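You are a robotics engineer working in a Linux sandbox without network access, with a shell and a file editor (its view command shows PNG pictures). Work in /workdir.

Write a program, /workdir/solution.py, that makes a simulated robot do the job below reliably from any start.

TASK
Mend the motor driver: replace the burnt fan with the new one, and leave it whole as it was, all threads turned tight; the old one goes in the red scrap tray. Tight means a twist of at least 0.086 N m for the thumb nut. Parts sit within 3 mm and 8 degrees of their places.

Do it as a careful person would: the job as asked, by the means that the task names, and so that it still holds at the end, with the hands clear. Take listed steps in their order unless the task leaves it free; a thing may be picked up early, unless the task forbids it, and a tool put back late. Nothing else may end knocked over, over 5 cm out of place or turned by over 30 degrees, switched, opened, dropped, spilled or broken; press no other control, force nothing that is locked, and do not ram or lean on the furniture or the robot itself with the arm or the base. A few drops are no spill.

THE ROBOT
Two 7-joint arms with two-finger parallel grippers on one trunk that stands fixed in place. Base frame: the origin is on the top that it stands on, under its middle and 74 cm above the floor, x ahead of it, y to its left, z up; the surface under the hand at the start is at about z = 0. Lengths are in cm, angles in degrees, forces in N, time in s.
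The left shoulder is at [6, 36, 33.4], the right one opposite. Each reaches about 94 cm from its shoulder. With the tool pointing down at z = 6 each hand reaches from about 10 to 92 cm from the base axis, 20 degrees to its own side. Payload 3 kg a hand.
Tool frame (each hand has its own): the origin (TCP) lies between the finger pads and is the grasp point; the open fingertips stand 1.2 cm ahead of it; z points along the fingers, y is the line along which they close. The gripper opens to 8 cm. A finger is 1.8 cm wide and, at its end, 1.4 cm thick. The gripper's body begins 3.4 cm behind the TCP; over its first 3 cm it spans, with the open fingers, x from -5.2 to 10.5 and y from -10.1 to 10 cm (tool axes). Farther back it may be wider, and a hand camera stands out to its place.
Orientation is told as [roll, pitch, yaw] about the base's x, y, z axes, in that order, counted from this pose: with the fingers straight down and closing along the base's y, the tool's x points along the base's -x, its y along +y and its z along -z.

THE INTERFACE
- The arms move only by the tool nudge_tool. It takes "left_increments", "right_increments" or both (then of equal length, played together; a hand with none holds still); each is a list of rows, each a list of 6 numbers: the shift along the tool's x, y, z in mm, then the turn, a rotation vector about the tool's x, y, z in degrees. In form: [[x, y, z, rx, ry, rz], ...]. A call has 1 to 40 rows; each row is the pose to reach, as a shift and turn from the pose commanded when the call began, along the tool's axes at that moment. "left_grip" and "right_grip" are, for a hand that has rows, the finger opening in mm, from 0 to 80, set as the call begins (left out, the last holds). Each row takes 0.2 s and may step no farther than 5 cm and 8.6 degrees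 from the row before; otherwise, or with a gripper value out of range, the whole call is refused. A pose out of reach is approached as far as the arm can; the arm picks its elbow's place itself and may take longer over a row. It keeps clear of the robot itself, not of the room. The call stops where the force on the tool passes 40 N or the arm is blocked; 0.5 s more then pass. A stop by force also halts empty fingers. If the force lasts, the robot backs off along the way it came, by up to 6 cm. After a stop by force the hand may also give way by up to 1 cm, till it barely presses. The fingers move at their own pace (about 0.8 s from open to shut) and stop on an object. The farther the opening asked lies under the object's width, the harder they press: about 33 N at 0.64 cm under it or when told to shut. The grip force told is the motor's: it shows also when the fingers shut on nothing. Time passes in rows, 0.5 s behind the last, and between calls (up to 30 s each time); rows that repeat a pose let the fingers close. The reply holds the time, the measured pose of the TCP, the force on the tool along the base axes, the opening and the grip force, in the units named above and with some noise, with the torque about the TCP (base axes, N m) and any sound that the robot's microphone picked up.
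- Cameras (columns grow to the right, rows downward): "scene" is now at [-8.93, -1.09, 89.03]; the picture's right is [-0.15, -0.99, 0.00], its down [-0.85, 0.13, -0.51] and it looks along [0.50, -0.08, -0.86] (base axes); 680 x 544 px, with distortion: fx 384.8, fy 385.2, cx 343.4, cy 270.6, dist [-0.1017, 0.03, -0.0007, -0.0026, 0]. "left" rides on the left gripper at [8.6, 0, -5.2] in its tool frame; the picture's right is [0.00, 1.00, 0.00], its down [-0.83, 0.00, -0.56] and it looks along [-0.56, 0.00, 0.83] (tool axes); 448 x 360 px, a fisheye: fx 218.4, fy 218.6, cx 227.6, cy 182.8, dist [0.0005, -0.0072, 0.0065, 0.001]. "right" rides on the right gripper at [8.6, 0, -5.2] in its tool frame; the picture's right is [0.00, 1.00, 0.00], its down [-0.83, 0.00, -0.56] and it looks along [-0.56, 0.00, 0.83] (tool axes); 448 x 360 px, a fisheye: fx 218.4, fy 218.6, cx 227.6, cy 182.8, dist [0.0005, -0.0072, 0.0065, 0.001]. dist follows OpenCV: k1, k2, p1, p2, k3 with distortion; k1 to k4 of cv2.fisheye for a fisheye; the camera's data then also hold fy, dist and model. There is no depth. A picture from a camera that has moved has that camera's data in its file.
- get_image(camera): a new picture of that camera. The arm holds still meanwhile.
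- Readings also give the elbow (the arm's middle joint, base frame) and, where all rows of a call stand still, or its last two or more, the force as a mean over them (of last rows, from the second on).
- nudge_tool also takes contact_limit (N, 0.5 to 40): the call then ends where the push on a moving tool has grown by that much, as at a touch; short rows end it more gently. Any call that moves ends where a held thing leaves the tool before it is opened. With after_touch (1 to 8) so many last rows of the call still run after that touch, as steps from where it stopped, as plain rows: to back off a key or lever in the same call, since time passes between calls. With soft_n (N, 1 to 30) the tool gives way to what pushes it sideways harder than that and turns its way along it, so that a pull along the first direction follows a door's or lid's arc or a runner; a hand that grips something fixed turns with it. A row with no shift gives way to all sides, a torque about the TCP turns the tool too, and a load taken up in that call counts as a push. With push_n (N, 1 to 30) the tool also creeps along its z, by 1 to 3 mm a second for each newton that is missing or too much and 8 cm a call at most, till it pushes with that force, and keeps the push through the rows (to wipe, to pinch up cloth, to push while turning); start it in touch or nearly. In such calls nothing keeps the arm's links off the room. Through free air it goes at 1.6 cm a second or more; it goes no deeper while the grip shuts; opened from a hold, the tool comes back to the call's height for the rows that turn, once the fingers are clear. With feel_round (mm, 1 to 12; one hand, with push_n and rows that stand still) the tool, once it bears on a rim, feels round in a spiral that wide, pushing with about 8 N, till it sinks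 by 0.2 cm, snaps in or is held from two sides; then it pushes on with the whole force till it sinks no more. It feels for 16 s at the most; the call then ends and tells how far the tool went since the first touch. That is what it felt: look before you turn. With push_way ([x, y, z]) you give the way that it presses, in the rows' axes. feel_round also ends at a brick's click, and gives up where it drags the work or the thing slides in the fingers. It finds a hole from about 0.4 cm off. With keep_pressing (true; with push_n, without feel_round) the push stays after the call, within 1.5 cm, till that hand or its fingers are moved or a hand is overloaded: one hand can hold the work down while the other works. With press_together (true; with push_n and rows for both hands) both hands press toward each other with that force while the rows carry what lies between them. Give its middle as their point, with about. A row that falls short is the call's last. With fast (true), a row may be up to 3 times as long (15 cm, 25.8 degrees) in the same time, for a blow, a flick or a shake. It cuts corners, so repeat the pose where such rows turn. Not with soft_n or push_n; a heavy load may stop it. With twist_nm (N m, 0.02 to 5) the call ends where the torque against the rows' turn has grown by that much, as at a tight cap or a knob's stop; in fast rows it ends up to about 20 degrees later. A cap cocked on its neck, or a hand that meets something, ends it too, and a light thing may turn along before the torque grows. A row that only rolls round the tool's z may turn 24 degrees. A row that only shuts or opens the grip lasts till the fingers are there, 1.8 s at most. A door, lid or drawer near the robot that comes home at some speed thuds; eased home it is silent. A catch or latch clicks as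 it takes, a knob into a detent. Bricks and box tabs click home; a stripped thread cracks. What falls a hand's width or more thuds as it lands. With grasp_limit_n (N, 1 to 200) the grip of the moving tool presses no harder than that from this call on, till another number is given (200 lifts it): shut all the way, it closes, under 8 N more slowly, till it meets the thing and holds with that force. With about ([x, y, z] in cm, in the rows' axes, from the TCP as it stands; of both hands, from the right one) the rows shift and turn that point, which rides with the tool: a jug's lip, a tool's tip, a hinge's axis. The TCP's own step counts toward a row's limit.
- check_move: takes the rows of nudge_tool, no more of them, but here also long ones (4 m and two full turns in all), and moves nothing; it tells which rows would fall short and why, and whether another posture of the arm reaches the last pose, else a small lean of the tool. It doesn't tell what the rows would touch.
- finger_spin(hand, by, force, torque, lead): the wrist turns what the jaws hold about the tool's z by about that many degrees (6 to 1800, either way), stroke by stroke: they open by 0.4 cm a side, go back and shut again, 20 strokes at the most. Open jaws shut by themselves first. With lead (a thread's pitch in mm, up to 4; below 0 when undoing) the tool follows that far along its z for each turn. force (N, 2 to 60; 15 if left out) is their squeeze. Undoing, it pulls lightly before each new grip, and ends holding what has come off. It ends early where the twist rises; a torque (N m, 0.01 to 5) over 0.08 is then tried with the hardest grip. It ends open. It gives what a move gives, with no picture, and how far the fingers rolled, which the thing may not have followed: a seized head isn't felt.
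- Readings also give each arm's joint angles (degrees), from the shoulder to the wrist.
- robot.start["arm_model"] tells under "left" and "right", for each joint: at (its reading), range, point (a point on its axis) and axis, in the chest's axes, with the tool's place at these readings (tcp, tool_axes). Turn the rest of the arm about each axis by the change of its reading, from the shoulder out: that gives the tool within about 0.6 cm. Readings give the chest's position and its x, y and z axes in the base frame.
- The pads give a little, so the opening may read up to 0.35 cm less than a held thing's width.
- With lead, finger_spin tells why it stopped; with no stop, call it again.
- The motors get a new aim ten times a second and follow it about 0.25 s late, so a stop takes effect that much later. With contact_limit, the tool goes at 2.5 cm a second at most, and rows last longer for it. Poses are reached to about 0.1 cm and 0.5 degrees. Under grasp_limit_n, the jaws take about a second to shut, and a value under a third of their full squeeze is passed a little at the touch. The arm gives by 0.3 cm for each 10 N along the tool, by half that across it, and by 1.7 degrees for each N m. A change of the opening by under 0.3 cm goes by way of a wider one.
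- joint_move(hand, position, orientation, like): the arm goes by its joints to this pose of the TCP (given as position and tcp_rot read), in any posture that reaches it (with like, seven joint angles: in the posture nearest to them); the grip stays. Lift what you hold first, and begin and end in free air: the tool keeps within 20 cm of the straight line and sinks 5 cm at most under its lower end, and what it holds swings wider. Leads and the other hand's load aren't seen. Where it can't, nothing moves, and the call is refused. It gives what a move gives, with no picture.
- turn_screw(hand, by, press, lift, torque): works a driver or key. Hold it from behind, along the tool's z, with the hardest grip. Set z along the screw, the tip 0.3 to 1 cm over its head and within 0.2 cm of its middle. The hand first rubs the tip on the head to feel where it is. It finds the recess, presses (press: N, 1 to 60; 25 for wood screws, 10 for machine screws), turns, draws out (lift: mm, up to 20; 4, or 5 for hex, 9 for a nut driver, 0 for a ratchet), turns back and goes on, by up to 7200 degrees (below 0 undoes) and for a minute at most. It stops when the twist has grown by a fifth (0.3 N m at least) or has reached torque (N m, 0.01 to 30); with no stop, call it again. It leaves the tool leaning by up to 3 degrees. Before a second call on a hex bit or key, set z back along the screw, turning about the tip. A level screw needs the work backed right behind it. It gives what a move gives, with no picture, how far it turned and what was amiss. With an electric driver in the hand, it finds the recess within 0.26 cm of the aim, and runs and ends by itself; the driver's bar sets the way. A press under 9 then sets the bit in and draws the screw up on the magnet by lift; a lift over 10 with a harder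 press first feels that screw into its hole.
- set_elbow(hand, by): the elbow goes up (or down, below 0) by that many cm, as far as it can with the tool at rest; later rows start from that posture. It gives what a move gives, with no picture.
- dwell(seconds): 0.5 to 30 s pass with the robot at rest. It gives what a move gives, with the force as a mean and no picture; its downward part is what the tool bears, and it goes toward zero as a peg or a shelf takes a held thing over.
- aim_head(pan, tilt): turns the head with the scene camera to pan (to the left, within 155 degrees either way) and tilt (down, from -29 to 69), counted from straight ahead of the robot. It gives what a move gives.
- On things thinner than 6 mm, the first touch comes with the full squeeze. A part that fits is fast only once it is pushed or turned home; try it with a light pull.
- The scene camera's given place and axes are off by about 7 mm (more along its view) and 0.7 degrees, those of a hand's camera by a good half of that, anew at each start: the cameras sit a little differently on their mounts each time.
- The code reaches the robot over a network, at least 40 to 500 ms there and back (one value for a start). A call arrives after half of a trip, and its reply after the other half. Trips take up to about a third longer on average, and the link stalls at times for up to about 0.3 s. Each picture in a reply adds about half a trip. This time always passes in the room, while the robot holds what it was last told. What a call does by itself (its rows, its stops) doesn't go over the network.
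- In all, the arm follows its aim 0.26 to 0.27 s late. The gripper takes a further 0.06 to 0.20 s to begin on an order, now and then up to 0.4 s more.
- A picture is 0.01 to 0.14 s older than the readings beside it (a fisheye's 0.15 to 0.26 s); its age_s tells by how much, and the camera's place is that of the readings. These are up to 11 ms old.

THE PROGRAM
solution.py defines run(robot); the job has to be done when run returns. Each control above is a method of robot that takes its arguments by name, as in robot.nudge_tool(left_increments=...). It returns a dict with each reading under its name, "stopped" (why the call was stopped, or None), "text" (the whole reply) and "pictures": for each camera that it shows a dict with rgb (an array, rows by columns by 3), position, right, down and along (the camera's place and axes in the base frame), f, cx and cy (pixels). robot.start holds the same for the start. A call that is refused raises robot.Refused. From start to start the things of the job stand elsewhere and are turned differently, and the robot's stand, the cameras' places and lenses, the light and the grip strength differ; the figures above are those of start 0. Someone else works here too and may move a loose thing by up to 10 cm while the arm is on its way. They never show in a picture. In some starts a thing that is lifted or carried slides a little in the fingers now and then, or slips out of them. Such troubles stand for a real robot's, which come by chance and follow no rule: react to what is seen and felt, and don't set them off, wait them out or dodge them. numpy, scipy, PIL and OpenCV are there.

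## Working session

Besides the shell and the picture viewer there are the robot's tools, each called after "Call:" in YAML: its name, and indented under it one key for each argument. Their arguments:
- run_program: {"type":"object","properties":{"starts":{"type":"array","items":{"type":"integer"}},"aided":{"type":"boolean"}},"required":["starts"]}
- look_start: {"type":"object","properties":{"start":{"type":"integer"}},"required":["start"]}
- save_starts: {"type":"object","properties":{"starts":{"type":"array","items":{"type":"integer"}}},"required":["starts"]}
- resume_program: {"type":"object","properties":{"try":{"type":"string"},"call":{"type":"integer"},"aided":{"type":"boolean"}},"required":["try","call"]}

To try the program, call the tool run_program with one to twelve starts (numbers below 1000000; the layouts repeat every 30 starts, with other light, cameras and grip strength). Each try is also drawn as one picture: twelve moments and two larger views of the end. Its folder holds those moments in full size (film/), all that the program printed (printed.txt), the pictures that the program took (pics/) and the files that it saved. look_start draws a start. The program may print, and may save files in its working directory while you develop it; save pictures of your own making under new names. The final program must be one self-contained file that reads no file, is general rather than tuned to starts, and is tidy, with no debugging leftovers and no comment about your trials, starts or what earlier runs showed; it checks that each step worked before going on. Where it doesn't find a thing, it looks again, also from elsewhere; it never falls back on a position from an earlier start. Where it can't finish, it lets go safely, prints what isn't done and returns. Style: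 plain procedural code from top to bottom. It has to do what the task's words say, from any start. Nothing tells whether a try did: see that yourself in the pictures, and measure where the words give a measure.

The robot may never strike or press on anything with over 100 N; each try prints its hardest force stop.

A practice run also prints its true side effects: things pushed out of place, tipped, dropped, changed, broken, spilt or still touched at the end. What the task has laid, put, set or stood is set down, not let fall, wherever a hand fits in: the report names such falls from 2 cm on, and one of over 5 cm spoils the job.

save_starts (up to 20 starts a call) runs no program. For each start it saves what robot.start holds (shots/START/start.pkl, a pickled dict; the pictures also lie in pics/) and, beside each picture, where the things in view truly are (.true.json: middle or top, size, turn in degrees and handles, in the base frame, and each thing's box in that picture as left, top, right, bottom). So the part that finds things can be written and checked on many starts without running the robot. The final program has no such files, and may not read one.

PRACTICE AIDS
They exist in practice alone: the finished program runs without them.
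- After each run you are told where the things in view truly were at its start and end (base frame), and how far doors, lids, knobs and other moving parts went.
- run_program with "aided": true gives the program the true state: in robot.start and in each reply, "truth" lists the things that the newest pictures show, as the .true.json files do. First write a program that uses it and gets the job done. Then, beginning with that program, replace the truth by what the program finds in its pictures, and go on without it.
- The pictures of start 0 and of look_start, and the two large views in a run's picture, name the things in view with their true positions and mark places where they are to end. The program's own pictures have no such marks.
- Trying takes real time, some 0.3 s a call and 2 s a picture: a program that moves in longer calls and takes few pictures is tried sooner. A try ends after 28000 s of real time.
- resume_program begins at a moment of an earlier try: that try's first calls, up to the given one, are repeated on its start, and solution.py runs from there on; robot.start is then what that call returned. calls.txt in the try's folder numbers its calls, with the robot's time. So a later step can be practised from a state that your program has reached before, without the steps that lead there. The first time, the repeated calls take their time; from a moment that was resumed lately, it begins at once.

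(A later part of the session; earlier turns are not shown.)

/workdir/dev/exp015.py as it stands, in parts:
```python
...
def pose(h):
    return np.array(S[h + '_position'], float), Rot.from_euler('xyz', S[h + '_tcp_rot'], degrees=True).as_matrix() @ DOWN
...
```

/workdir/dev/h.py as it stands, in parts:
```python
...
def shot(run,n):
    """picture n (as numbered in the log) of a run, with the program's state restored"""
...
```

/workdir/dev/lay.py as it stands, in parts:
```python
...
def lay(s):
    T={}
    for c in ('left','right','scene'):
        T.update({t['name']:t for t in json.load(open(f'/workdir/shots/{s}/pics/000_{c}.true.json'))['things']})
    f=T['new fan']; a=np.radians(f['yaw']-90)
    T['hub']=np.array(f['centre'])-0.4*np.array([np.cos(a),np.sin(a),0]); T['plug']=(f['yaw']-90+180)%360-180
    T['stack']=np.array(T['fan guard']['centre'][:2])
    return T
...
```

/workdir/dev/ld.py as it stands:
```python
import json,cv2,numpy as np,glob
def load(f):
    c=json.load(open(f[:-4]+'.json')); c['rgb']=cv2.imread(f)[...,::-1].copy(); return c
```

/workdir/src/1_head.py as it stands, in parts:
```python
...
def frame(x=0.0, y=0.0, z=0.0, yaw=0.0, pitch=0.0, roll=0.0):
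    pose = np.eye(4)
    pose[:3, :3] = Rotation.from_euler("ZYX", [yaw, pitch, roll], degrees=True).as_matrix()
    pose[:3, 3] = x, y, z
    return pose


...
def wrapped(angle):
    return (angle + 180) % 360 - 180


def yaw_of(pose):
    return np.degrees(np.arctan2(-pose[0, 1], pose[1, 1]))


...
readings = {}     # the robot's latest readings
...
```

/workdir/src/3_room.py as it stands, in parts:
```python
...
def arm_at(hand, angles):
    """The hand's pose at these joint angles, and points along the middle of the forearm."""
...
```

```bash
cd /workdir && cat src/5_job.py
```

```text
# ---------------------------------------------------------------- handling the parts

def level_grip(name):
    """The hand's pose on an upright part, with the fingertips just above the part's underside."""
    return frame(z=1.7 if name in FANS else 1.45 if name in STUDS else 1.4)


def grips(name):
    """Ways to hold a part: cost, the hand's pose in the part's frame, and the opening to come with."""
    core = HEIGHT[name] - (1.0 if name in FANS else 0.45)
    for yaw, lean, extra, spare in itertools.product(range(0, 360, 15 if name in STUDS else 90),
                                                     (0, 15, -15, 30, -30), (0, 0.3, 0.9), (1.2, 0.6)):
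        depth = level_grip(name)[2, 3] - core + extra
        if depth > 0.2 + HEIGHT[name] - core + 0.45:
            continue
        across_plug = name in FANS and yaw % 180 == 90
        grip = frame(z=core, yaw=yaw) @ frame(pitch=lean) @ frame(z=depth)
        cost = 3 * (lean != 0) + abs(lean) / 15 + 5 * across_plug + 1.5 * extra + 0.5 * (spare < 1)
        if name not in STUDS:
            cost += 0.3 * (yaw != 0) + 4 * (yaw == 90)
        yield cost, grip, WIDTH[name] + spare + 1.6 * across_plug


def grip_room(name, pose, grip, opening, blocks):
    """The room that the open hand has round itself at this grip."""
    points = apply(pose @ grip, hand_points(opening))
    return distances(points, blocks).min() if points[:, 2].min() > floor_under(pose[None, :3, 3])[0] + 0.1 else -1


def best_grip(name, refused):
    """Hand, grip and opening for a part that lies free; the left hand is preferred."""
    pose, blocks, options = places[name], obstacles(name), []
    for cost, grip, opening in grips(name):
        room = grip_room(name, pose, grip, opening, blocks)
        if room > 0.1:
            cost += 4 * max(0, 0.8 - room) + abs(yaw_of(pose @ grip)) / 900
            options += [(cost, "left", grip, opening), (cost + 8, "right", grip, opening)]
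    unreachable = list(refused)
    for _, hand, grip, opening in sorted(options, key=lambda option: option[0]):
        goal = pose @ grip
        if any(hand == user and turn_between(goal, tried) < 7 for user, tried in unreachable):
            continue
        if posture(hand, goal) is not None and posture(hand, hover_over(goal)) is not None:
            if distances(apply(hover_over(goal), hand_points(opening)), blocks).min() > 0.1:
                return hand, grip, opening
        unreachable.append((hand, goal))
    raise Setback(f"no hand reaches the {name}")


def hover_over(goal):
    return at_height(goal, max(HOVER, goal[2, 3] + 3.5))


def take_hold(hand, name, pose):
    """Note the part, last seen at pose, as held; the fingers have centred it and turned it square."""
    inside = inv(hand_pose(hand)) @ pose
    skew = yaw_of(inside) if name in STUDS else wrapped(4 * yaw_of(inside)) / 4
    inside = inside @ frame(yaw=-skew)
    if name not in FANS or round(yaw_of(inside) / 90) % 2 == 0:
        inside[1, 3] = 0
    held.update(name=name, hand=hand, pose=inside, width=gap(hand))
    places.pop(name, None)


def follow_slide(pic):
    """Measure anew how the held part sits between the fingers."""
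    check_hold()
    tool, shape = hand_pose(held["hand"]), shape_in(pic, held["name"])
    known = tool @ held["pose"]
    spots = apply(tool, lattice(steps(1.6, 0.1), [0], steps(0.8, 0.1)) + held["pose"][:3, 3])
    turns = [unshifted(tool @ frame(pitch=pitch) @ held["pose"]) for pitch in steps(32, 4)]
    poses = [fitted(pic, shape, start, (0.3, 0.2, 0.2, 1, 3, 3), (3, 2, 1.5))
             for start in (known, best_pose(pic, shape, spots, turns, 0.1))]
    pose = poses[int(score(pic, shape, poses[1]) > score(pic, shape, poses[0]) + 0.03)]
    if turn_between(pose, known) < 2.5:
        pose = fitted(pic, shape, frame(*pose[:3, 3]) @ unshifted(known), (0.2, 0.2, 0.2, 0, 0, 0), (2, 1.5))
    if score(pic, shape, pose) > 0.35:
        held["pose"] = inv(tool) @ pose


def carrying_to(pose):
    """The hand's pose that brings the held part to this pose."""
    return pose @ inv(held["pose"])


def close_on(robot, hand, name, pose):
    set_grip(robot, hand, 0)
    if not WIDTH[name] - 0.35 < gap(hand) < WIDTH[name] + 0.9 * (name in FANS) + 0.15:
        set_grip(robot, hand, min(gap(hand) + 1.2, 8))
        raise Setback(f"the fingers missed the {name}")
    take_hold(hand, name, pose)


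def hover_for_grip(robot, name):
    """Bring a hand over the free part, and make sure from there of the part's place and of the grip."""
    refused = []
    for _ in range(12):
        if name not in places:
            search(robot, name)
        hand, grip, opening = best_grip(name, refused)
        if hand not in calibrated:
            calibrate(robot, hand)
        park(robot, other(hand))
        goal = places[name] @ grip
        try:
            travel(robot, hand, hover_over(goal))
        except Setback:
            refused.append((hand, goal))
            continue
        set_grip(robot, hand, opening)
        pic = picture(robot, hand)
        for tray in TRAYS.keys() & places.keys():
            if apart(places[tray], goal) < 16:
                tray_seen(pic, tray)
        if not recognised(pic, name):
            del places[name]
            continue
        choice, grip, opening = best_grip(name, refused)
        goal = places[name] @ grip
        if choice == hand and apart(goal, hand_pose(hand)) < 1.5 and turn_between(goal, hand_pose(hand)) < 8:
            rows = rows_to(hand, goal, 5).tolist()
            if "every row is in reach" in robot.check_move(**{hand + "_increments": rows})["text"]:
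                return hand, grip, opening
            refused.append((hand, goal))
    raise Setback(f"no hand gets over the {name}")


def pick_up(robot, name):
    hand, grip, opening = hover_for_grip(robot, name)
    pose = places[name]
    if abs(gap(hand) - opening) > 0.3:
        set_grip(robot, hand, opening)
    travel(robot, hand, raised(pose @ grip, HEIGHT[name] + 0.8))
    pic = picture(robot, hand)
    close = fitted(pic, shape_in(pic, name), pose)
    if score(pic, shape_in(pic, name), close) < 0.45 or apart(close, pose) > 0.5:
        raise Setback(f"the {name} has been moved")
    places[name] = pose = pose @ frame(*(inv(pose) @ close)[:2, 3]) if name in STUDS else close
    settle(robot, hand, raised(pose @ grip, HEIGHT[name] + 0.3))
    if not glide(robot, hand, pose @ grip, 0.3, 4) and hand_pose(hand)[2, 3] > (pose @ grip)[2, 3] + 0.3:
        raise Setback(f"the fingers met something beside the {name}")
    close_on(robot, hand, name, pose)
    glide(robot, hand, raised(hand_pose(hand), 3), touch=15)
    check_hold()


def resting_places(name):
    """Poses at which the held part could be set down, nearest first."""
    here = hand_pose(held["hand"]) @ held["pose"]
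    if name == "burnt fan":
        options = lattice(steps(2, 1), steps(2, 1), [TRAY_FLOOR], range(0, 360, 30))
        poses = [places["scrap tray"] @ frame(*option) for option in options]
        costs = norm(options[:, :2], axis=1) + [turn_between(pose, here) / 100 for pose in poses]
    else:
        spots = table_spots(2)
        spots = spots[(distances(spots + [0, 0, 0.5], obstacles()) > WIDTH[name] / 2 + 3) & (floor_under(spots) == 0)
                      & (spots[:, 0] > 12) & (spots[:, 1] > -30) & (spots[:, 1] < 42)]
        poses = [frame(*spot, yaw_of(places["driver"]) + yaw) for spot in spots for yaw in (0, 90, 180, 270)]
        costs = [apart(pose, places["driver"]) + 0.3 * apart(pose, here) + turn_between(pose, here) / 15
                 + max(0, 22 - pose[0, 3]) for pose in poses]
    return [poses[index] for index in np.argsort(costs)]


def resting_place(name, refused):
    """The nearest place where the held part can be set down, and picked up again by the left hand."""
    blocks, hand, grip = obstacles(), held["hand"], inv(held["pose"])
    margin = 0.6 if name == "burnt fan" else 1.2
    for pose in resting_places(name):
        if any(apart(pose, tried) < reach and turn_between(pose, tried) < turn for tried, reach, turn in refused):
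            continue
        uses = [[(hand, grip, held["width"] + 1)]]
        if name != "burnt fan":
            uses.append([("left", frame(yaw=yaw) @ level_grip(name), WIDTH[name] + 1.2) for yaw in (0, 180)])
        if distances(apply(pose, part_points(name)), blocks).min() < margin:
            continue
        if all(any(distances(apply(pose @ way, hand_points(opening)), blocks).min() > margin
                   and reaches(user, pose @ way) for user, way, opening in ways) for ways in uses):
            return pose
    raise Setback(f"there is no room for the {name}")


def reaches(hand, goal):
    """Whether the arm works at ease at this pose and above it."""
    shoulder = frame(*readings["arm_model"][hand]["point"][0])
    return 31 < apart(goal, shoulder) < 78 and posture(hand, goal) is not None and posture(hand, hover_over(goal)) is not None


def hover_for_rest(robot):
    """Carry the held part over a place that is seen to be free for it."""
    name, hand, refused = held["name"], held["hand"], []
    for _ in range(10):
        pose = resting_place(name, refused)
        try:
            travel(robot, hand, hover_over(carrying_to(pose)))
        except Setback:
            refused.append((pose, 2.5, 20))
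            continue
        pic = picture(robot, hand)
        follow_slide(pic)
        if name == "burnt fan":
            before = places["scrap tray"]
            if not tray_seen(pic, "scrap tray"):
                survey_again(robot, ["scrap tray"])
            elif apart(before, places["scrap tray"]) < 1.5:
                return places["scrap tray"] @ inv(before) @ pose
        elif is_bare(pic, pose):
            return pose
        else:
            refused.append((pose, WIDTH[name] + 1, 360))
    raise Setback(f"no free place is reached with the {name}")


def let_go(robot):
    hand = held["hand"]
    set_grip(robot, hand, min(held["width"] + 1.1, 8))
    held.clear()
    glide(robot, hand, raised(hand_pose(hand), 3), touch=15)


def put_down(robot):
    """Set the held part down: the burnt fan in the scrap tray, any other on the table."""
    name, hand = held["name"], held["hand"]
    pose = hover_for_rest(robot)
    travel(robot, hand, raised(carrying_to(pose), 3.2 if name == "burnt fan" else 2))
    follow_slide(picture(robot, hand))
    if not glide(robot, hand, raised(carrying_to(pose), 0.5), touch=4):
        raise Setback(f"the {name} met something on its way down")
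    glide(robot, hand, raised(carrying_to(pose), -0.6), 0.08, 2.5)
    check_hold()
    let_go(robot)
    places[name] = pose
    travel(robot, hand, hover_over(hand_pose(hand)))
    if not recognised(picture(robot, hand), name):
        del places[name]
        raise Setback(f"the {name} doesn't stand where it was put")


# ---------------------------------------------------------------- the steps of the job

def reach_onto_stack(robot, name, goal):
    """Bring the open fingers round a part that sits on the driver."""
    set_grip(robot, "left", WIDTH[name] + 1.2)
    travel(robot, "left", at_height(goal, HOVER))
    settle(robot, "left", raised(goal, HEIGHT[name] + 0.3))
    if not glide(robot, "left", goal, 0.3, 4):
        raise Setback(f"the fingers met something beside the {name}")


def roll(robot, by, step, **options):
    """Roll the left hand clockwise about its own axis; gives the reason if that ended early."""
    count = int(abs(by) / step) + 1
    return nudge(robot, "left", np.outer(np.arange(1, count + 1) / count, [0, 0, 0, 0, 0, by]), **options)["stopped"]


def spin(robot, way, **options):
    """Turn the nut between the fingers by half turns, clockwise for way 1; gives the reason why that ended."""
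    start = hand_pose("left")
    for _ in range(20):
        before = hand_pose("left")
        reason = noted(robot.finger_spin(hand="left", by=180 * way, lead=10 * PITCH * way, **options))["stopped"]
        if reason:
            return reason
        # Half a turn mirrors the hand in the stud's axis, so the stud stands midway between the two places.
        start[:2, 3] = (before[:2, 3] + hand_pose("left")[:2, 3]) / 2
        start[2, 3] -= way * PITCH / 2
        roll(robot, -180 * way, 23)
        swing(robot, "left", start, readings["left_joint angles"])
    return "it turns without end"


def unscrew(robot, name):
    measure_driver(robot)
    reach_onto_stack(robot, name, seat(name) @ level_grip(name) @ frame(yaw=180))
    reason = spin(robot, -1, force=35)
    if "come off" not in reason:
        raise Setback(f"the {name} doesn't come off: {reason}")
    take_hold("left", name, hand_pose("left") @ inv(level_grip(name)))


def lift_off(robot, name):
    """Take the top part of the stack in the left hand and draw it off the studs."""
    if name in STUDS:
        unscrew(robot, name)
    else:
        if not is_seated(measure_driver(robot), name):
            raise Setback(f"the {name} is not seen on the driver")
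        reach_onto_stack(robot, name, seat(name) @ level_grip(name))
        close_on(robot, "left", name, seat(name))
    free = glide(robot, "left", carrying_to(at_height(hand_pose("left") @ held["pose"], STUD_TIP + 1.5)), 0.3, 12)
    check_hold()
    if not free:
        raise Setback(f"the {name} sticks on the studs")
    mounted.remove(name)


def take_off(robot, name):
    """Take a part off the driver and set it down."""
    if name in mounted:
        lift_off(robot, name)
    elif not held:
        if name not in places:
            search(robot, name)
        if name != "burnt fan" and places[name][2, 3] < LID / 2:
            return
        pick_up(robot, name)
    put_down(robot)


def fit_to_mount():
    """Whether the left hand holds the part so that it can go on the studs."""
    name, pose = held["name"], held["pose"]
    quarter = round(yaw_of(pose) / 90) % 4
    return (held["hand"] == "left" and tilt_of(pose) < 6 and abs(pose[0, 3]) < 1.5
            and quarter != 3 and not (name in FANS and quarter == 1))


def press(robot, rows, force, **options):
    """Let the hand creep straight down till it pushes with this force; gives the held part's height."""
    down = hand_pose("left")[2, :3] * [1, -1, 1]
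    nudge(robot, "left", np.zeros((rows, 6)), push_n=force, push_way=down.tolist(), **options)
    check_hold()
    return (hand_pose("left") @ held["pose"])[2, 3]


def slip_over_studs(robot, name):
    """Lower the held part over the studs: a plate down to its seat, a nut to the start of its thread."""
    follow_slide(measure_driver(robot))
    entry = at_height(seat(name), STUD_TIP + 0.25)
    travel(robot, "left", raised(carrying_to(entry), 1.6))
    follow_slide(picture(robot, "left"))
    if not fit_to_mount():
        raise Setback(f"the {name} has slid too far in the fingers")
    settle(robot, "left", carrying_to(entry))
    bottom = STUD_TIP - 0.25 if name in STUDS else SEAT[name] + 0.12
    height = press(robot, 6 + int(3.5 * (STUD_TIP - SEAT[name])), 4)
    if height > STUD_TIP - 0.2:
        height = press(robot, 3, 5, feel_round=3)
    for _ in range(2):
        if bottom < height < STUD_TIP - 0.2:
            height = press(robot, 15, 8)
    if height > bottom:
        glide(robot, "left", raised(carrying_to(entry), 1.6), 0.3, 15)
        raise Setback(f"the {name} doesn't go down on the studs")


def tighten(robot, name):
    """Run the nut down its thread, and turn it on slowly till it bears the full twist."""
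    reason = spin(robot, 1, force=20, torque=SNUG)
    if "twist" not in reason:
        raise Setback(f"the {name} doesn't turn tight: {reason}")
    roll(robot, wrapped(yaw_of(hand_pose("left")) - yaw_of(places["driver"]) + 90) - 90, 23)
    set_grip(robot, "left", 0)
    reason = roll(robot, 78, 2, twist_nm=TIGHT) or ""
    set_grip(robot, "left", WIDTH[name] + 1.2)
    if "torque grew" not in reason:
        raise Setback(f"the {name} doesn't bear the twist")
    tightened.append(name)


def fetch(robot, name):
    """Get the part into the left hand, in a grip with which it can go on the studs."""
    for _ in range(4):
        if not held:
            pick_up(robot, name)
        if fit_to_mount():
            return
        put_down(robot)
    raise Setback(f"the {name} can't be gripped the right way")


def put_on(robot, name):
    """Fetch a part and fix it in its place on the driver."""
    if name not in mounted:
        fetch(robot, name)
        slip_over_studs(robot, name)
        mounted.append(name)
        if name in STUDS:
            held.clear()
        else:
            let_go(robot)
    elif name in STUDS:
        measure_driver(robot)
        reach_onto_stack(robot, name, raised(seat(name) @ level_grip(name), 0.2))
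    if name in STUDS:
        tighten(robot, name)
        glide(robot, "left", at_height(hand_pose("left"), HOVER), touch=15)
    elif not is_seated(measure_driver(robot), name):
        raise Setback(f"the {name} doesn't sit right")


JOB = ([(take_off, name) for name in ("near nut", "far nut", "guard", "filter", "burnt fan")]
       + [(put_on, name) for name in ("new fan", "filter", "guard", "far nut", "near nut")])


def back_off(robot):
    """Lift the hands out of the work; only a part that is free stays in the fingers."""
    if held and held["name"] in mounted:
        held.clear()
    for hand in PARKED:
        if hand_pose(hand)[2, 3] < HOVER - 0.3:
            if held.get("hand") != hand and readings[hand + "_finger_force"] > 3 and gap(hand) > 0.5:
                set_grip(robot, hand, min(gap(hand) + 1.2, 8))
            glide(robot, hand, at_height(hand_pose(hand), HOVER), touch=15)


def run(robot):
    noted(robot.start)
    mounted[:] = ["burnt fan", "filter", "guard", *STUDS]
    set_up(robot)
    for step, name in JOB:
        for _ in range(4):
            try:
                step(robot, name)
                break
            except Setback as setback:
                print(f"Trying again: {setback}.")
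                back_off(robot)
        else:
            print("Not done:", step.__name__, name)
            return
    park(robot, "left")
    print("The driver is mended.")
```

```bash
cd /workdir && cat dev/h.py && cat dev/log.py && cat dev/ed.py && cat dev/dig.py && cat build.sh && ls runs | tail -20
```

```text
import sys,glob,json,pickle,time; sys.path.insert(0,'/workdir/dev')
for f in sorted(glob.glob('/workdir/src/[0-9]_*.py')): exec(compile(open(f).read(),f,'exec'))
from ld import load
from lay import lay
np.set_printoptions(suppress=True,linewidth=200)
def vec(T): return np.r_[T[:3,3],Rotation.from_matrix(T[:3,:3]).as_euler('ZYX',degrees=True)]
def draw(pic,shape,pose,sc=3,im=None,edges=True):
    if im is None: im=cv2.resize(pic['rgb'][...,::-1],None,fx=sc,fy=sc,interpolation=cv2.INTER_CUBIC)
    seen=inv(pic['place'])@pose
    for u in pixels(pic,apply(seen,outline(shape,inv(seen)[:3,3]))): cv2.circle(im,tuple(np.round((u+0.5)*sc-0.5).astype(int).tolist()),1,(0,0,255),-1)
    if edges:
        for u in edges_near(pic,shape,seen,1.5)[1]: cv2.circle(im,tuple(np.round((u+0.5)*sc-0.5).astype(int).tolist()),1,(0,255,0),-1)
    return im
def crop(pic,shape,pose,sc=3,half=200,**k):
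    im=draw(pic,shape,pose,sc,**k); u=(pixels(pic,apply(inv(pic['place'])@pose,shape[:,:3])).mean(0)*sc).astype(int)
    im=cv2.copyMakeBorder(im,half,half,half,half,0); u=np.clip(u,0,[im.shape[1]-2*half,im.shape[0]-2*half]); return im[u[1]:u[1]+2*half,u[0]:u[0]+2*half].copy()
def sheet(ims,cols,out='/tmp/a.png'):
    ims=list(ims)
    while len(ims)%cols: ims.append(ims[0]*0)
    cv2.imwrite(out,np.vstack([np.hstack(ims[i:i+cols]) for i in range(0,len(ims),cols)]))

def raw(f):
    p=load(f); return prepared(p,given_place(p))
def shot(run,n):
    """picture n (as numbered in the log) of a run, with the program's state restored"""
    e=pickle.load(open(f'/workdir/runs/{run}/log.pkl','rb'))[n-1]
    f=[f for f in sorted(glob.glob(f'/workdir/runs/{run}/pics/*.png'),key=lambda f:int(f.split('/')[-1].split('_')[0])) if not f.split('/')[-1].startswith('000_')][n-1]
    readings.update(pickle.load(open('/workdir/shots/0/start.pkl','rb')))
    places.clear(); places.update(e['places']); held.clear(); held.update(e['held']); mounted[:]=e['mounted']
    readings.update(e.get('readings',{}))
    if e['hand'] is not None: readings[e['camera']+'_position']=e['hand'][:3,3]; readings[e['camera']+'_tcp_rot']=vec(e['hand'])[3:][::-1]
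    return dict(prepared(load(f),e['place']),file=f,truth=e['truth'])


# ================= development logging
import time as _time, functools as _ft
_depth = [0]
def _v(T):
    return np.round(np.r_[T[:3, 3], Rotation.from_matrix(T[:3, :3]).as_euler("ZYX", degrees=True)], 2).tolist()
def _s(a):
    if isinstance(a, np.ndarray) and a.shape == (4, 4): return str(_v(a)).replace(' ', '')
    if isinstance(a, (tuple, list)) and len(a) < 5: return '(' + ' '.join(_s(b) for b in a) + ')'
    if isinstance(a, dict) and 'rgb' in a: return 'pic'
    if isinstance(a, (float, np.floating)): return '%.2f' % a
    if isinstance(a, (str, int, bool, np.bool_)) or a is None: return str(a)
    return ''
def _p(*a): print('%6.0f' % readings.get('time_s', 0), ' ' * _depth[0], *a, flush=True)
def _extra(r):
    return ' / '.join(l for l in r['text'].split('\n') if l and not l.startswith(('left_', 'right_', 'chest', 'head', 'time_s', 'left joints', 'right joints')))[:200]
def _wrap(name, enter=False, state=None):
    f = globals()[name]
    @_ft.wraps(f)
    def g(*a, **k):
        args = ' '.join(filter(None, (_s(x) for x in a))) + ''.join(' %s=%s' % i for i in k.items())
        if enter: _p('>', name, args); _depth[0] += 1
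        try: r = f(*a, **k)
        except Setback as e:
            _p('!', name, args, e); raise
        finally: _depth[0] -= enter
        if not enter or r is not None or state: _p(name, args, '->', _s(r), state(*a) if state else '')
        return r
    globals()[name] = g
def _hand(robot=None, h='left', *a):
    h = h if h in ('left', 'right') else 'left'
    return 'at %s j3 %.0f gap %.2f F%s T%s %s' % (_s(hand_pose(h)), readings[h + '_joint angles'][2], gap(h), readings[h + '_ft_force'], readings[h + '_ft_torque'][2], _extra(readings))
for _n in ('set_up', 'take_off', 'put_on', 'pick_up', 'put_down', 'search', 'survey_again', 'unscrew', 'slip_over_studs', 'tighten', 'calibrate'): _wrap(_n, True)
for _n in ('best_grip', 'resting_place', 'is_seated', 'is_bare', 'spotted', 'aligned_by_lid', 'survey'): _wrap(_n)
_wrap('tray_seen', state=lambda p, n: _s(places[n]))
for _n in ('glide', 'press', 'spin', 'settle', 'travel', 'set_grip', 'roll'): _wrap(_n, state=_hand)
for _n in ('take_hold', 'follow_slide'): _wrap(_n, state=lambda *a: _s(held['pose']))
_swing = swing
def swing(robot, hand, goal, angles):
    try: ok = _swing(robot, hand, goal, angles)
    except Setback as e:
        _p('swing ended', e, _hand(robot, hand), 'goal', _s(goal)); raise
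    if not ok: _p('REFUSED', hand, _s(goal), np.round(angles))
    elif _extra(readings): _p('swing said', _extra(readings))
    return ok
_route = route
def route(hand, goal, refused):
    t = _time.process_time(); way = _route(hand, goal, refused)
    if way is None or len(way) > 1: _p('route', way and [np.round(_v(p)[:4]).astype(int).tolist() for p, a in way], 'cpu %.1f' % (_time.process_time() - t), readings[hand + '_joint angles'] if way is None else '')
    return way
_picture = picture
_seen = {}; _log = []
def picture(robot, camera):
    noted(robot.dwell(seconds=0.5))
    r = robot.get_image(camera=camera)
    out = []
    for t in r.get('truth', []):
        if 'centre' in t and 'rotor' not in t['name']:
            key = (t['name'], tuple(t['centre']), t['yaw'], t['tilt'])
            if key not in _seen: _seen[key] = 1; out.append('%s %s y%s t%s' % key)
    _seen['n'] = _seen.get('n', 0) + 1
    _p('picture', _seen['n'], camera, '; '.join(out))
    pic = r['pictures'][camera]
    place = (given_place(pic) if camera == "scene" else hand_pose(camera)) @ cameras[camera]
    _log.append(dict(camera=camera, place=place, hand=None if camera == 'scene' else hand_pose(camera), places=dict(places), held=dict(held), mounted=list(mounted), truth=r.get('truth'), readings={k: v for k, v in readings.items() if k not in ('pictures', 'truth')}, time=readings['time_s']))
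    return prepared(pic, place)
_run = run
def run(robot):
    try: _run(robot)
    finally:
        import pickle; pickle.dump(_log, open('log.pkl', 'wb'))
        print('cameras', {k: _s(v) for k, v in cameras.items() if k != 'lid'})
        print('\n'.join([' ' * 100] * 32))
def sub(path, old, new, count=1):
    s=open(path).read(); assert old in s, (path, old[:60]); open(path,'w').write(s.replace(old,new,count))
def between(path, a, b, new):
    s=open(path).read(); i=s.index(a); j=s.index(b,i) if b else len(s); open(path,'w').write(s[:i]+new+s[j:])
H,V,R,L,J=('/workdir/src/'+n for n in ('1_head.py','2_vision.py','3_room.py','4_look.py','5_job.py'))
import sys,re,glob
for d in sorted(glob.glob('/workdir/runs/%s*'%sys.argv[1]),key=lambda d:int(d.split('start')[-1])):
    print('==',d.split('/')[-1]); last=None; seen={}
    for i,l in enumerate(open(d+'/printed.txt')):
        l=l.rstrip(); out=None
        m=re.search(r'(take_hold|follow_slide).*-> None (\[.*\])',l)
        if m:
            v=eval(m.group(2))
            if m.group(1)=='follow_slide' and last and (max(abs(a-b) for a,b in zip(v[:3],last[:3]))>0.2 or abs(v[4]-last[4])>2): out='%s SLIDE %s -> %s'%(l[:6],last,v)
            last=v
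        elif re.search(r'Trying again|Not done|REFUSED|swing (said|ended)|heard|Error|is_bare.*False|is_seated.*False|> search|> survey_again|aligned_by_lid.*None|spotted.*None|tray_seen.*False|feel_round|force on the tool passed|blocked|out of reach',l): out=re.sub(' +',' ',l)
        if out:
            k=re.sub(r'[-\d.]+','',out); seen[k]=seen.get(k,0)+1
            if seen[k]<=2: print(' %d:'%(i+1),out[:int(sys.argv[2]) if len(sys.argv)>2 else 210])
#!/bin/sh
cd /workdir
cat src/[0-9]_*.py > solution.py
[ "$1" = final ] || cat dev/log.py >> solution.py
[ -n "$2" ] && cat "$2" >> solution.py
python3 -m py_compile solution.py && python3 -m pyflakes solution.py 2>/dev/null; wc -l solution.py
022_start13
022_start14
022_start3
022_start4
022_start6
022_start7
022_start8
022_start9
023_start1
023_start10
023_start11
023_start12
023_start13
023_start14
023_start3
023_start4
023_start6
023_start7
023_start8
023_start9
```

```bash
cd /workdir && sed -n 1,70p runs/023_start12/printed.txt | grep -v '^ *$' | cut -c1-220; cat runs/023_start12/calls.txt | head -5; ls runs/023_start12
```

```text
     0  > set_up 
     0   survey pic (driver leaflet scrap tray spares tray) -> () 
     8   spotted pic new fan 0.40 -> [31.7,26.85,0.0,100.03,-0.0,-0.0] 
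     8   > calibrate left
    15    travel right [42.0,-26.0,54.0,0.0,0.0,0.0] -> None at [42.0,-26.07,53.99,0.2,0.0,0.0] j3 -1 gap 7.98 F[0.1, -0.3, -1.0] T0.0 
    17    travel left [27.83,8.2,19.0,0.16,-0.0,-0.0] -> None at [27.84,8.19,18.95,0.1,-0.1,0.1] j3 2 gap 7.99 F[-0.8, -0.8, 0.3] T-0.01 
    18    picture 1 left new fan (30.7, 24.0, 1.0) y9.0 t0; dust filter (22.1, 6.3, 7.4) y-90.0 t0; fan guard (22.1, 6.3, 8.3) y-90.0 t0; thumb nut (20.1, 8.3, 9.5) y-90.0 t0; thumb nut (24.1, 4.3, 9.5) y-90.0 t0; burnt 
    20    travel left [21.74,6.43,13.0,-1.91,-0.0,0.0] -> None at [21.69,6.41,13.01,-1.7,-0.1,0.1] j3 3 gap 7.99 F[0.4, 0.3, -0.1] T-0.03 
    21    picture 2 left 
    25    travel left [21.67,4.43,13.0,-91.91,0.0,0.0] -> None at [21.7,4.43,13.02,-91.8,0.2,-0.2] j3 -2 gap 7.99 F[-0.3, -0.4, -0.1] T0.02 
    26    picture 3 left 
    30    travel left [21.74,6.43,13.0,178.09,0.0,-0.0] -> None at [21.74,6.4,12.98,178.1,-0.3,0.1] j3 -1 gap 7.99 F[-0.2, -0.5, 0.5] T-0.01 
    31    picture 4 left 
    31    route None cpu 0.0 [62.9, -10.5, -1.0, 167.9, 0.3, 22.6, -120.2]
    31    ! travel left [17.14,6.58,14.0,178.09,0.0,-0.0] the left hand has no clear way
    36    travel left [26.34,6.28,14.0,-1.91,-0.0,0.0] -> None at [26.28,6.3,13.96,-1.9,-0.2,-0.1] j3 4 gap 7.99 F[-0.1, 0.1, 1.0] T-0.02 
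    38    picture 5 left 
    40    travel left [26.69,9.29,13.0,0.01,-0.0,0.0] -> None at [26.75,9.25,13.0,-0.2,-0.2,-0.2] j3 3 gap 7.99 F[0.3, 1.0, 0.4] T0.0 
    41    picture 6 left 
    41   calibrate left -> [22.09,6.28,0.0,0.01,-0.0,0.0] 
    41  > unscrew near nut
    42   travel left [26.69,9.29,13.0,0.01,-0.0,0.0] -> None at [26.74,9.23,13.0,-0.2,-0.2,-0.1] j3 3 gap 7.99 F[0.2, -0.3, 1.0] T0.0 
    43   picture 7 left 
    43   aligned_by_lid pic [22.09,6.28,0.0,0.01,-0.0,0.0] -> [22.09,6.28,0.0,0.0,-0.0,0.0] 
    45   set_grip left 3.20 -> None at [26.74,9.23,12.99,0.1,-0.2,-0.1] j3 3 gap 3.21 F[0.6, 1.0, -1.2] T-0.03 
    45   route None cpu 0.1 [49.9, -10.0, 2.7, 167.5, 0.9, 22.4, 51.8]
    45   ! travel left [20.09,8.28,13.0,-180.0,0.0,-0.0] the left hand has no clear way
    45   ! unscrew near nut the left hand has no clear way
Trying again: the left hand has no clear way.
    45  > unscrew near nut
    46   travel left [26.69,9.29,13.0,0.0,-0.0,0.0] -> None at [26.75,9.23,12.99,0.1,-0.2,-0.1] j3 3 gap 3.21 F[0.1, 0.2, -0.2] T0.01 
    47   picture 8 left 
    47   aligned_by_lid pic [22.09,6.28,0.0,0.0,-0.0,0.0] -> [22.08,6.29,0.0,-0.07,-0.0,0.0] 
    48   set_grip left 3.20 -> None at [26.75,9.23,13.0,0.1,-0.2,-0.1] j3 3 gap 3.21 F[0.1, -0.1, -0.9] T-0.01 
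    48   route None cpu 0.1 [49.8, -10.0, 2.7, 167.5, 0.9, 22.4, 51.8]
    48   ! travel left [20.09,8.29,13.0,179.93,0.0,-0.0] the left hand has no clear way
    48   ! unscrew near nut the left hand has no clear way
Trying again: the left hand has no clear way.
    48  > unscrew near nut
    49   travel left [26.69,9.29,13.0,-0.07,-0.0,0.0] -> None at [26.75,9.23,13.0,0.1,-0.2,-0.1] j3 3 gap 3.21 F[-0.3, 0.2, 0.7] T0.02 
    50   picture 9 left 
    50   aligned_by_lid pic [22.08,6.29,0.0,-0.07,-0.0,0.0] -> [22.09,6.3,0.0,-0.08,-0.0,0.0] 
    52   set_grip left 3.20 -> None at [26.74,9.23,12.99,0.1,-0.2,-0.1] j3 3 gap 3.21 F[-0.5, -0.4, 0.6] T0.01 
    52   route None cpu 0.1 [49.8, -10.0, 2.7, 167.5, 0.9, 22.4, 51.8]
    52   ! travel left [20.1,8.3,13.0,179.92,0.0,-0.0] the left hand has no clear way
    52   ! unscrew near nut the left hand has no clear way
Trying again: the left hand has no clear way.
    52  > unscrew near nut
    53   travel left [26.7,9.29,13.0,-0.08,-0.0,0.0] -> None at [26.75,9.23,12.99,0.1,-0.2,-0.1] j3 3 gap 3.21 F[0.5, 1.3, -0.1] T-0.05 
    54   picture 10 left 
    54   aligned_by_lid pic [22.09,6.3,0.0,-0.08,-0.0,0.0] -> [22.09,6.3,0.0,-0.07,-0.0,0.0] 
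    55   set_grip left 3.20 -> None at [26.74,9.23,12.99,0.1,-0.2,-0.1] j3 3 gap 3.21 F[-0.1, 0.0, -0.4] T-0.03 
    55   route None cpu 0.0 [49.8, -10.0, 2.7, 167.5, 0.9, 22.4, 51.8]
    55   ! travel left [20.1,8.3,13.0,179.93,0.0,-0.0] the left hand has no clear way
    55   ! unscrew near nut the left hand has no clear way
Trying again: the left hand has no clear way.
Not done: take_off near nut
cameras {'left': '[-8.48,-0.02,4.5,90.65,-0.19,145.6]', 'right': '[-8.62,0.03,5.19,90.02,0.07,145.72]', 'scene': '[2.01,0.84,-0.4,-0.0,0.0,-0.0]'}
1 6.7 s nudge_tool
2 8.2 s nudge_tool
3 14.7 s joint_move
4 16.9 s joint_move
5 18.0 s dwell
calls.txt
film
film.png
log.pkl
pics
printed.txt
solution.py
```

```bash
cd /workdir && cat > /tmp/t.py <<'E'
exec(open('/workdir/dev/h.py').read())
for s in (12,3,0):
    st=pickle.load(open(f'/workdir/shots/{s}/start.pkl','rb'))
    print(s,st['arm_model']['left']['range'], st['arm_model']['left']['point'][0], st['chest position'])
pic=shot('023_start12',7)
def post(hand,pose,m):
    arm = readings["arm_model"][hand]
    low, high = np.delete(arm["range"], 2, 0).T + [[m], [-m]]
    x, y = pose[:2, 3] - arm["point"][0][:2]
    bearing, side = np.degrees(np.arctan2(y, x)), arm["axis"][0][2]
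    guess = [side * bearing, 10, 120, 0, 50, wrapped(side * (bearing - yaw_of(pose)) + 45) - 45]
    def miss(angles):
        error = inv(pose) @ arm_at(hand, np.insert(angles, 2, 0))[0]
        return np.r_[error[:3, 3], Rotation.from_matrix(error[:3, :3]).as_rotvec(degrees=True)]
    best = least_squares(miss, np.clip(guess, low + 0.1, high - 0.1), bounds=(low, high), max_nfev=25, xtol=1e-4, ftol=1e-3)
    return np.round(best.x,1), norm(best.fun)
for z in (10.2,13,15,19):
  for yaw in (0,180):
    print(z,yaw,post('left',frame(20.09,8.28,z,yaw),0))
for s in range(30):
    l=lay(s); print(s,l if s==0 else '')
E
python3 /tmp/t.py | head -60; cat dev/lay.py
```

```text
12 [[-164.0, 164.0], [-99.0, 99.0], [-164.0, 164.0], [6.0, 174.0], [-164.0, 164.0], [-33.0, 179.0], [-209.0, 119.0]] [6.0, 36.0, 0.0] [-0.0, 0.0, 33.39]
3 [[-164.0, 164.0], [-99.0, 99.0], [-164.0, 164.0], [6.0, 174.0], [-164.0, 164.0], [-33.0, 179.0], [-209.0, 119.0]] [6.0, 36.0, 0.0] [0.01, -0.02, 33.41]
0 [[-164.0, 164.0], [-99.0, 99.0], [-164.0, 164.0], [6.0, 174.0], [-164.0, 164.0], [-33.0, 179.0], [-209.0, 119.0]] [6.0, 36.0, 0.0] [0.02, 0.0, 33.39]
10.2 0 (array([ 63.1,  -7.2, 171.9,   0. ,  15.2,  63.1]), np.float64(7.9842171252221e-07))
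10.2 180 (array([  63.1,   -7.2,  171.9,    0. ,   15.2, -116.9]), np.float64(7.899876846615136e-07))
13 0 (array([ 63.1, -14.6, 172.2,   0. ,  22.4,  63.1]), np.float64(1.3473160188439522e-06))
13 180 (array([  63.1,  -14.6,  172.2,    0. ,   22.4, -116.9]), np.float64(1.33245132451689e-06))
15 0 (array([ 63.1, -19.5, 172. ,   0. ,  27.5,  63.1]), np.float64(1.0924009404409625e-07))
15 180 (array([  63.1,  -19.5,  172. ,    0. ,   27.5, -116.9]), np.float64(1.0791234531209247e-07))
19 0 (array([ 63.1, -28.1, 170.6,  -0. ,  37.5,  63.1]), np.float64(2.1770230138087396e-07))
19 180 (array([  63.1,  -28.1,  170.6,   -0. ,   37.5, -116.9]), np.float64(2.1627831376959364e-07))
0 {'new fan': {'name': 'new fan', 'centre': [21.9, 11.7, 1.0], 'size': [5.0, 5.8, 2.0], 'yaw': 51.0, 'tilt': 0, 'foot_top_z': [0.0, 2.0], 'box': [254, 342, 284, 372]}, 'dust filter': {'name': 'dust filter', 'centre': [27.1, -3.7, 7.4], 'size': [5.0, 5.0, 0.9], 'yaw': -90.0, 'tilt': 0, 'foot_top_z': [7.0, 7.9], 'box': [320, 306, 343, 327]}, 'fan guard': {'name': 'fan guard', 'centre': [27.1, -3.7, 8.3], 'size': [5.0, 5.0, 0.9], 'yaw': -90.0, 'tilt': 0, 'foot_top_z': [7.9, 8.8], 'box': [319, 303, 343, 326]}, 'thumb nut': {'name': 'thumb nut', 'centre': [29.1, -5.7, 9.5], 'size': [2.0, 2.0, 1.4], 'yaw': -90.0, 'tilt': 0, 'foot_top_z': [8.8, 10.2], 'box': [333, 297, 343, 307]}, 'burnt fan': {'name': 'burnt fan', 'centre': [26.7, -3.7, 6.0], 'size': [5.0, 5.8, 2.0], 'yaw': -90.0, 'tilt': 0, 'foot_top_z': [5.0, 7.0], 'box': [321, 325, 342, 333]}, 'red scrap tray': {'name': 'red scrap tray', 'top': [26.2, -28.9, 0.4], 'size': [13.4, 11.9], 'yaw': -84.0}, 'motor driver leaflet': {'name': 'motor driver leaflet', 'centre': [47.8, -6.3, 13.3], 'size': [42.0, 19.3, 26.5], 'yaw': -92.0, 'tilt': 0, 'foot_top_z': [0.0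, 26.5], 'box': [231, 165, 417, 295]}, 'motor driver': {'name': 'motor driver', 'centre': [26.0, -1.2, 4.8], 'size': [15.0, 10.6, 9.6], 'yaw': -90.0, 'tilt': 0, 'foot_top_z': [0.0, 9.6], 'box': [288, 302, 355, 355]}, 'new fan rotor': {'name': 'new fan rotor', 'centre': [21.6, 12.0, 1.0], 'moves': 'turns', 'axis': [0.0, 0.0, 1.0], 'pivot': [21.6, 12.0, 1.0], 'now': -0.0, 'shut_open': [0.0, 360.0], 'box': [260, 347, 278, 365]}, 'spares tray': {'name': 'spares tray', 'centre': [25.6, 25.4, 0.7], 'size': [12.5, 12.5, 1.4], 'yaw': -65.0, 'tilt': 0, 'foot_top_z': [0.0, 1.4], 'box': [180, 316, 247, 384]}, 'scrap tray': {'name': 'scrap tray', 'centre': [26.2, -28.9, 1.5], 'size': [14.0, 12.5, 3.0], 'yaw': -84.0, 'tilt': 0, 'foot_top_z': [0.0, 3.0], 'box': [398, 285, 468, 345]}, 'hub': array([21.58914162, 11.95172816,  1.        ]), 'plug': -39.0, 'stack': array([27.1, -3.7])}
1 
2 
3 
4 
5 
6 
7 
8 
9 
10 
11 
12 
13 
14 
15 
16 
17 
18 
19 
20 
21 
22 
23 
24 
25 
26 
27 
28 
29 
import json,numpy as np,glob
def lay(s):
    T={}
    for c in ('left','right','scene'):
        T.update({t['name']:t for t in json.load(open(f'/workdir/shots/{s}/pics/000_{c}.true.json'))['things']})
    f=T['new fan']; a=np.radians(f['yaw']-90)
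    T['hub']=np.array(f['centre'])-0.4*np.array([np.cos(a),np.sin(a),0]); T['plug']=(f['yaw']-90+180)%360-180
    T['stack']=np.array(T['fan guard']['centre'][:2])
    return T
if __name__=='__main__':
  for s in range(40):
    T=lay(s)
    b=T.get('spares tray',dict(centre=[0,0],yaw=None));c=T['red scrap tray'];l=T['motor driver leaflet']
    h=T['hub'][:2]
    print(s,'stack',T['stack'],T['fan guard']['yaw'],'fan',T['hub'].round(1),'plug',T['plug'],'dL %.0f dR %.0f'%(np.hypot(*(h-[6,36])),np.hypot(*(h-[6,-36]))),'blue',b['centre'][:2],b['yaw'],'red',c['top'][:2],c['yaw'],'leaf',l['centre'][:2],l['yaw'])
```

```bash
cd /workdir && python3 dev/lay.py | head -30 | cut -c1-170
```

```text
0 stack [27.1 -3.7] -90.0 fan [21.6 12.   1. ] plug -39.0 dL 29 dR 50 blue [25.6, 25.4] -65.0 red [26.2, -28.9] -84.0 leaf [47.8, -6.3] -92.0
1 stack [32.1  1.3] -90.0 fan [25.3 24.9  1.4] plug 111.0 dL 22 dR 64 blue [0, 0] None red [28.1, -23.5] -71.0 leaf [60.9, 10.5] -86.0
2 stack [32.1 -8.7] -90.0 fan [33.5  7.3  1. ] plug 92.0 dL 40 dR 51 blue [32.1, 20.3] -114.0 red [32.5, -30.7] -97.0 leaf [56.5, -17.9] -83.0
3 stack [27.1  6.3] -90.0 fan [39.3  7.4  1. ] plug -113.0 dL 44 dR 55 blue [0, 0] None red [25.3, -13.2] -122.0 leaf [55.9, 4.2] -91.0
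4 stack [22.1  1.3] -90.0 fan [32.1 18.6  1. ] plug -116.0 dL 31 dR 60 blue [18.9, 22.9] -90.0 red [24.4, -20.3] -74.0 leaf [48.5, 1.0] -87.0
5 stack [32.1  6.3] -90.0 fan [37.5 23.9  1. ] plug -171.0 dL 34 dR 68 blue [25.7, 36.6] -98.0 red [27.4, -19.7] -67.0 leaf [58.6, 8.8] -100.0
6 stack [27.1 -3.7] -90.0 fan [14.3 18.9  1. ] plug -84.0 dL 19 dR 56 blue [29.4, 25.0] -59.0 red [23.7, -21.4] -70.0 leaf [52.0, -0.5] -84.0
7 stack [27.1  6.3] -90.0 fan [20.  22.1  1. ] plug -1.0 dL 20 dR 60 blue [20.8, 34.1] -90.0 red [28.6, -22.1] -67.0 leaf [49.5, 15.5] -92.0
8 stack [27.1  6.3] -90.0 fan [12.2 22.9  1. ] plug 103.0 dL 14 dR 59 blue [29.7, 35.1] -79.0 red [23.9, -13.4] -107.0 leaf [48.7, -3.8] -92.0
9 stack [32.1  6.3] -90.0 fan [42.9 18.7  1. ] plug 158.0 dL 41 dR 66 blue [35.5, 33.6] -59.0 red [36.0, -21.2] -78.0 leaf [59.7, 14.9] -94.0
10 stack [27.1 -3.7] -90.0 fan [25.6 25.6  1.4] plug -169.0 dL 22 dR 65 blue [0, 0] None red [25.1, -22.0] -81.0 leaf [49.5, -2.1] -89.0
11 stack [27.1 -3.7] -90.0 fan [ 9.  20.7  1. ] plug -41.0 dL 16 dR 57 blue [0, 0] None red [23.5, -22.0] -62.0 leaf [49.9, 5.5] -73.0
12 stack [22.1  6.3] -90.0 fan [30.6 24.4  1. ] plug -81.0 dL 27 dR 65 blue [22.8, 33.4] -104.0 red [21.9, -23.0] -57.0 leaf [48.9, 9.6] -100.0
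13 stack [32.1  6.3] -90.0 fan [41.1 35.8  1. ] plug -18.0 dL 35 dR 80 blue [27.3, 28.9] -93.0 red [28.7, -11.9] -98.0 leaf [59.9, 14.4] -94.0
14 stack [32.1  6.3] -90.0 fan [20. 10.  1.] plug 87.0 dL 30 dR 48 blue [35.3, 34.9] -105.0 red [27.6, -18.8] -101.0 leaf [56.4, -3.3] -95.0
15 stack [32.1  1.3] -90.0 fan [41.4 23.9  1. ] plug -180.0 dL 37 dR 70 blue [0, 0] None red [29.4, -20.5] -102.0 leaf [58.9, 3.0] -82.0
16 stack [27.1  6.3] -90.0 fan [38.6 19.2  1. ] plug 35.0 dL 37 dR 64 blue [30.8, 37.0] -88.0 red [22.0, -18.4] -76.0 leaf [55.5, 6.9] -90.0
17 stack [32.1  1.3] -90.0 fan [30.6 17.9  1. ] plug -8.0 dL 31 dR 59 blue [30.7, 31.7] -95.0 red [31.0, -22.6] -84.0 leaf [51.7, -1.0] -94.0
18 stack [27.1 -3.7] -90.0 fan [35.  31.8  1. ] plug 122.0 dL 29 dR 74 blue [27.4, 26.3] -61.0 red [21.8, -29.5] -81.0 leaf [49.4, -14.7] -77.0
19 stack [32.1  6.3] -90.0 fan [33.1 22.7  1. ] plug 70.0 dL 30 dR 65 blue [36.0, 34.9] -86.0 red [30.0, -19.8] -103.0 leaf [52.0, -6.0] -89.0
20 stack [27.1 -3.7] -90.0 fan [23.7 20.9  1.4] plug -162.0 dL 23 dR 60 blue [23.8, 18.5] -61.0 red [21.8, -21.7] -86.0 leaf [47.2, -8.9] -83.0
21 stack [27.1 -3.7] -90.0 fan [24.  23.6  1.4] plug -161.0 dL 22 dR 62 blue [0, 0] None red [30.9, -25.5] -88.0 leaf [52.1, -9.1] -84.0
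22 stack [27.1  6.3] -90.0 fan [38.6 11.4  1. ] plug 143.0 dL 41 dR 58 blue [0, 0] None red [31.0, -22.0] -70.0 leaf [56.1, 6.3] -89.0
23 stack [32.1  1.3] -90.0 fan [18.5 13.1  1. ] plug -172.0 dL 26 dR 51 blue [31.0, 31.7] -99.0 red [30.7, -18.5] -56.0 leaf [54.4, -9.4] -91.0
24 stack [27.1  6.3] -90.0 fan [13.8 17.4  1. ] plug -179.0 dL 20 dR 54 blue [24.4, 31.0] -85.0 red [30.1, -21.8] -87.0 leaf [53.8, 11.1] -82.0
25 stack [32.1 -3.7] -90.0 fan [35.5 12.4  1. ] plug 3.0 dL 38 dR 57 blue [0, 0] None red [28.9, -24.7] -72.0 leaf [54.5, 2.1] -80.0
26 stack [32.1  1.3] -90.0 fan [31.8 29.3  1.4] plug 107.0 dL 27 dR 70 blue [0, 0] None red [28.2, -23.9] -95.0 leaf [52.6, 8.7] -85.0
27 stack [32.1 -8.7] -90.0 fan [42.9 10.5  1. ] plug 97.0 dL 45 dR 59 blue [0, 0] None red [36.1, -35.5] -119.0 leaf [61.1, -12.5] -87.0
28 stack [27.1  6.3] -90.0 fan [21.2 23.4  1. ] plug 165.0 dL 20 dR 61 blue [0, 0] None red [24.8, -23.0] -94.0 leaf [51.5, 8.6] -72.0
29 stack [32.1  6.3] -90.0 fan [16.  21.5  1. ] plug -22.0 dL 18 dR 58 blue [0, 0] None red [30.9, -19.3] -86.0 leaf [54.1, -5.9] -97.0
```

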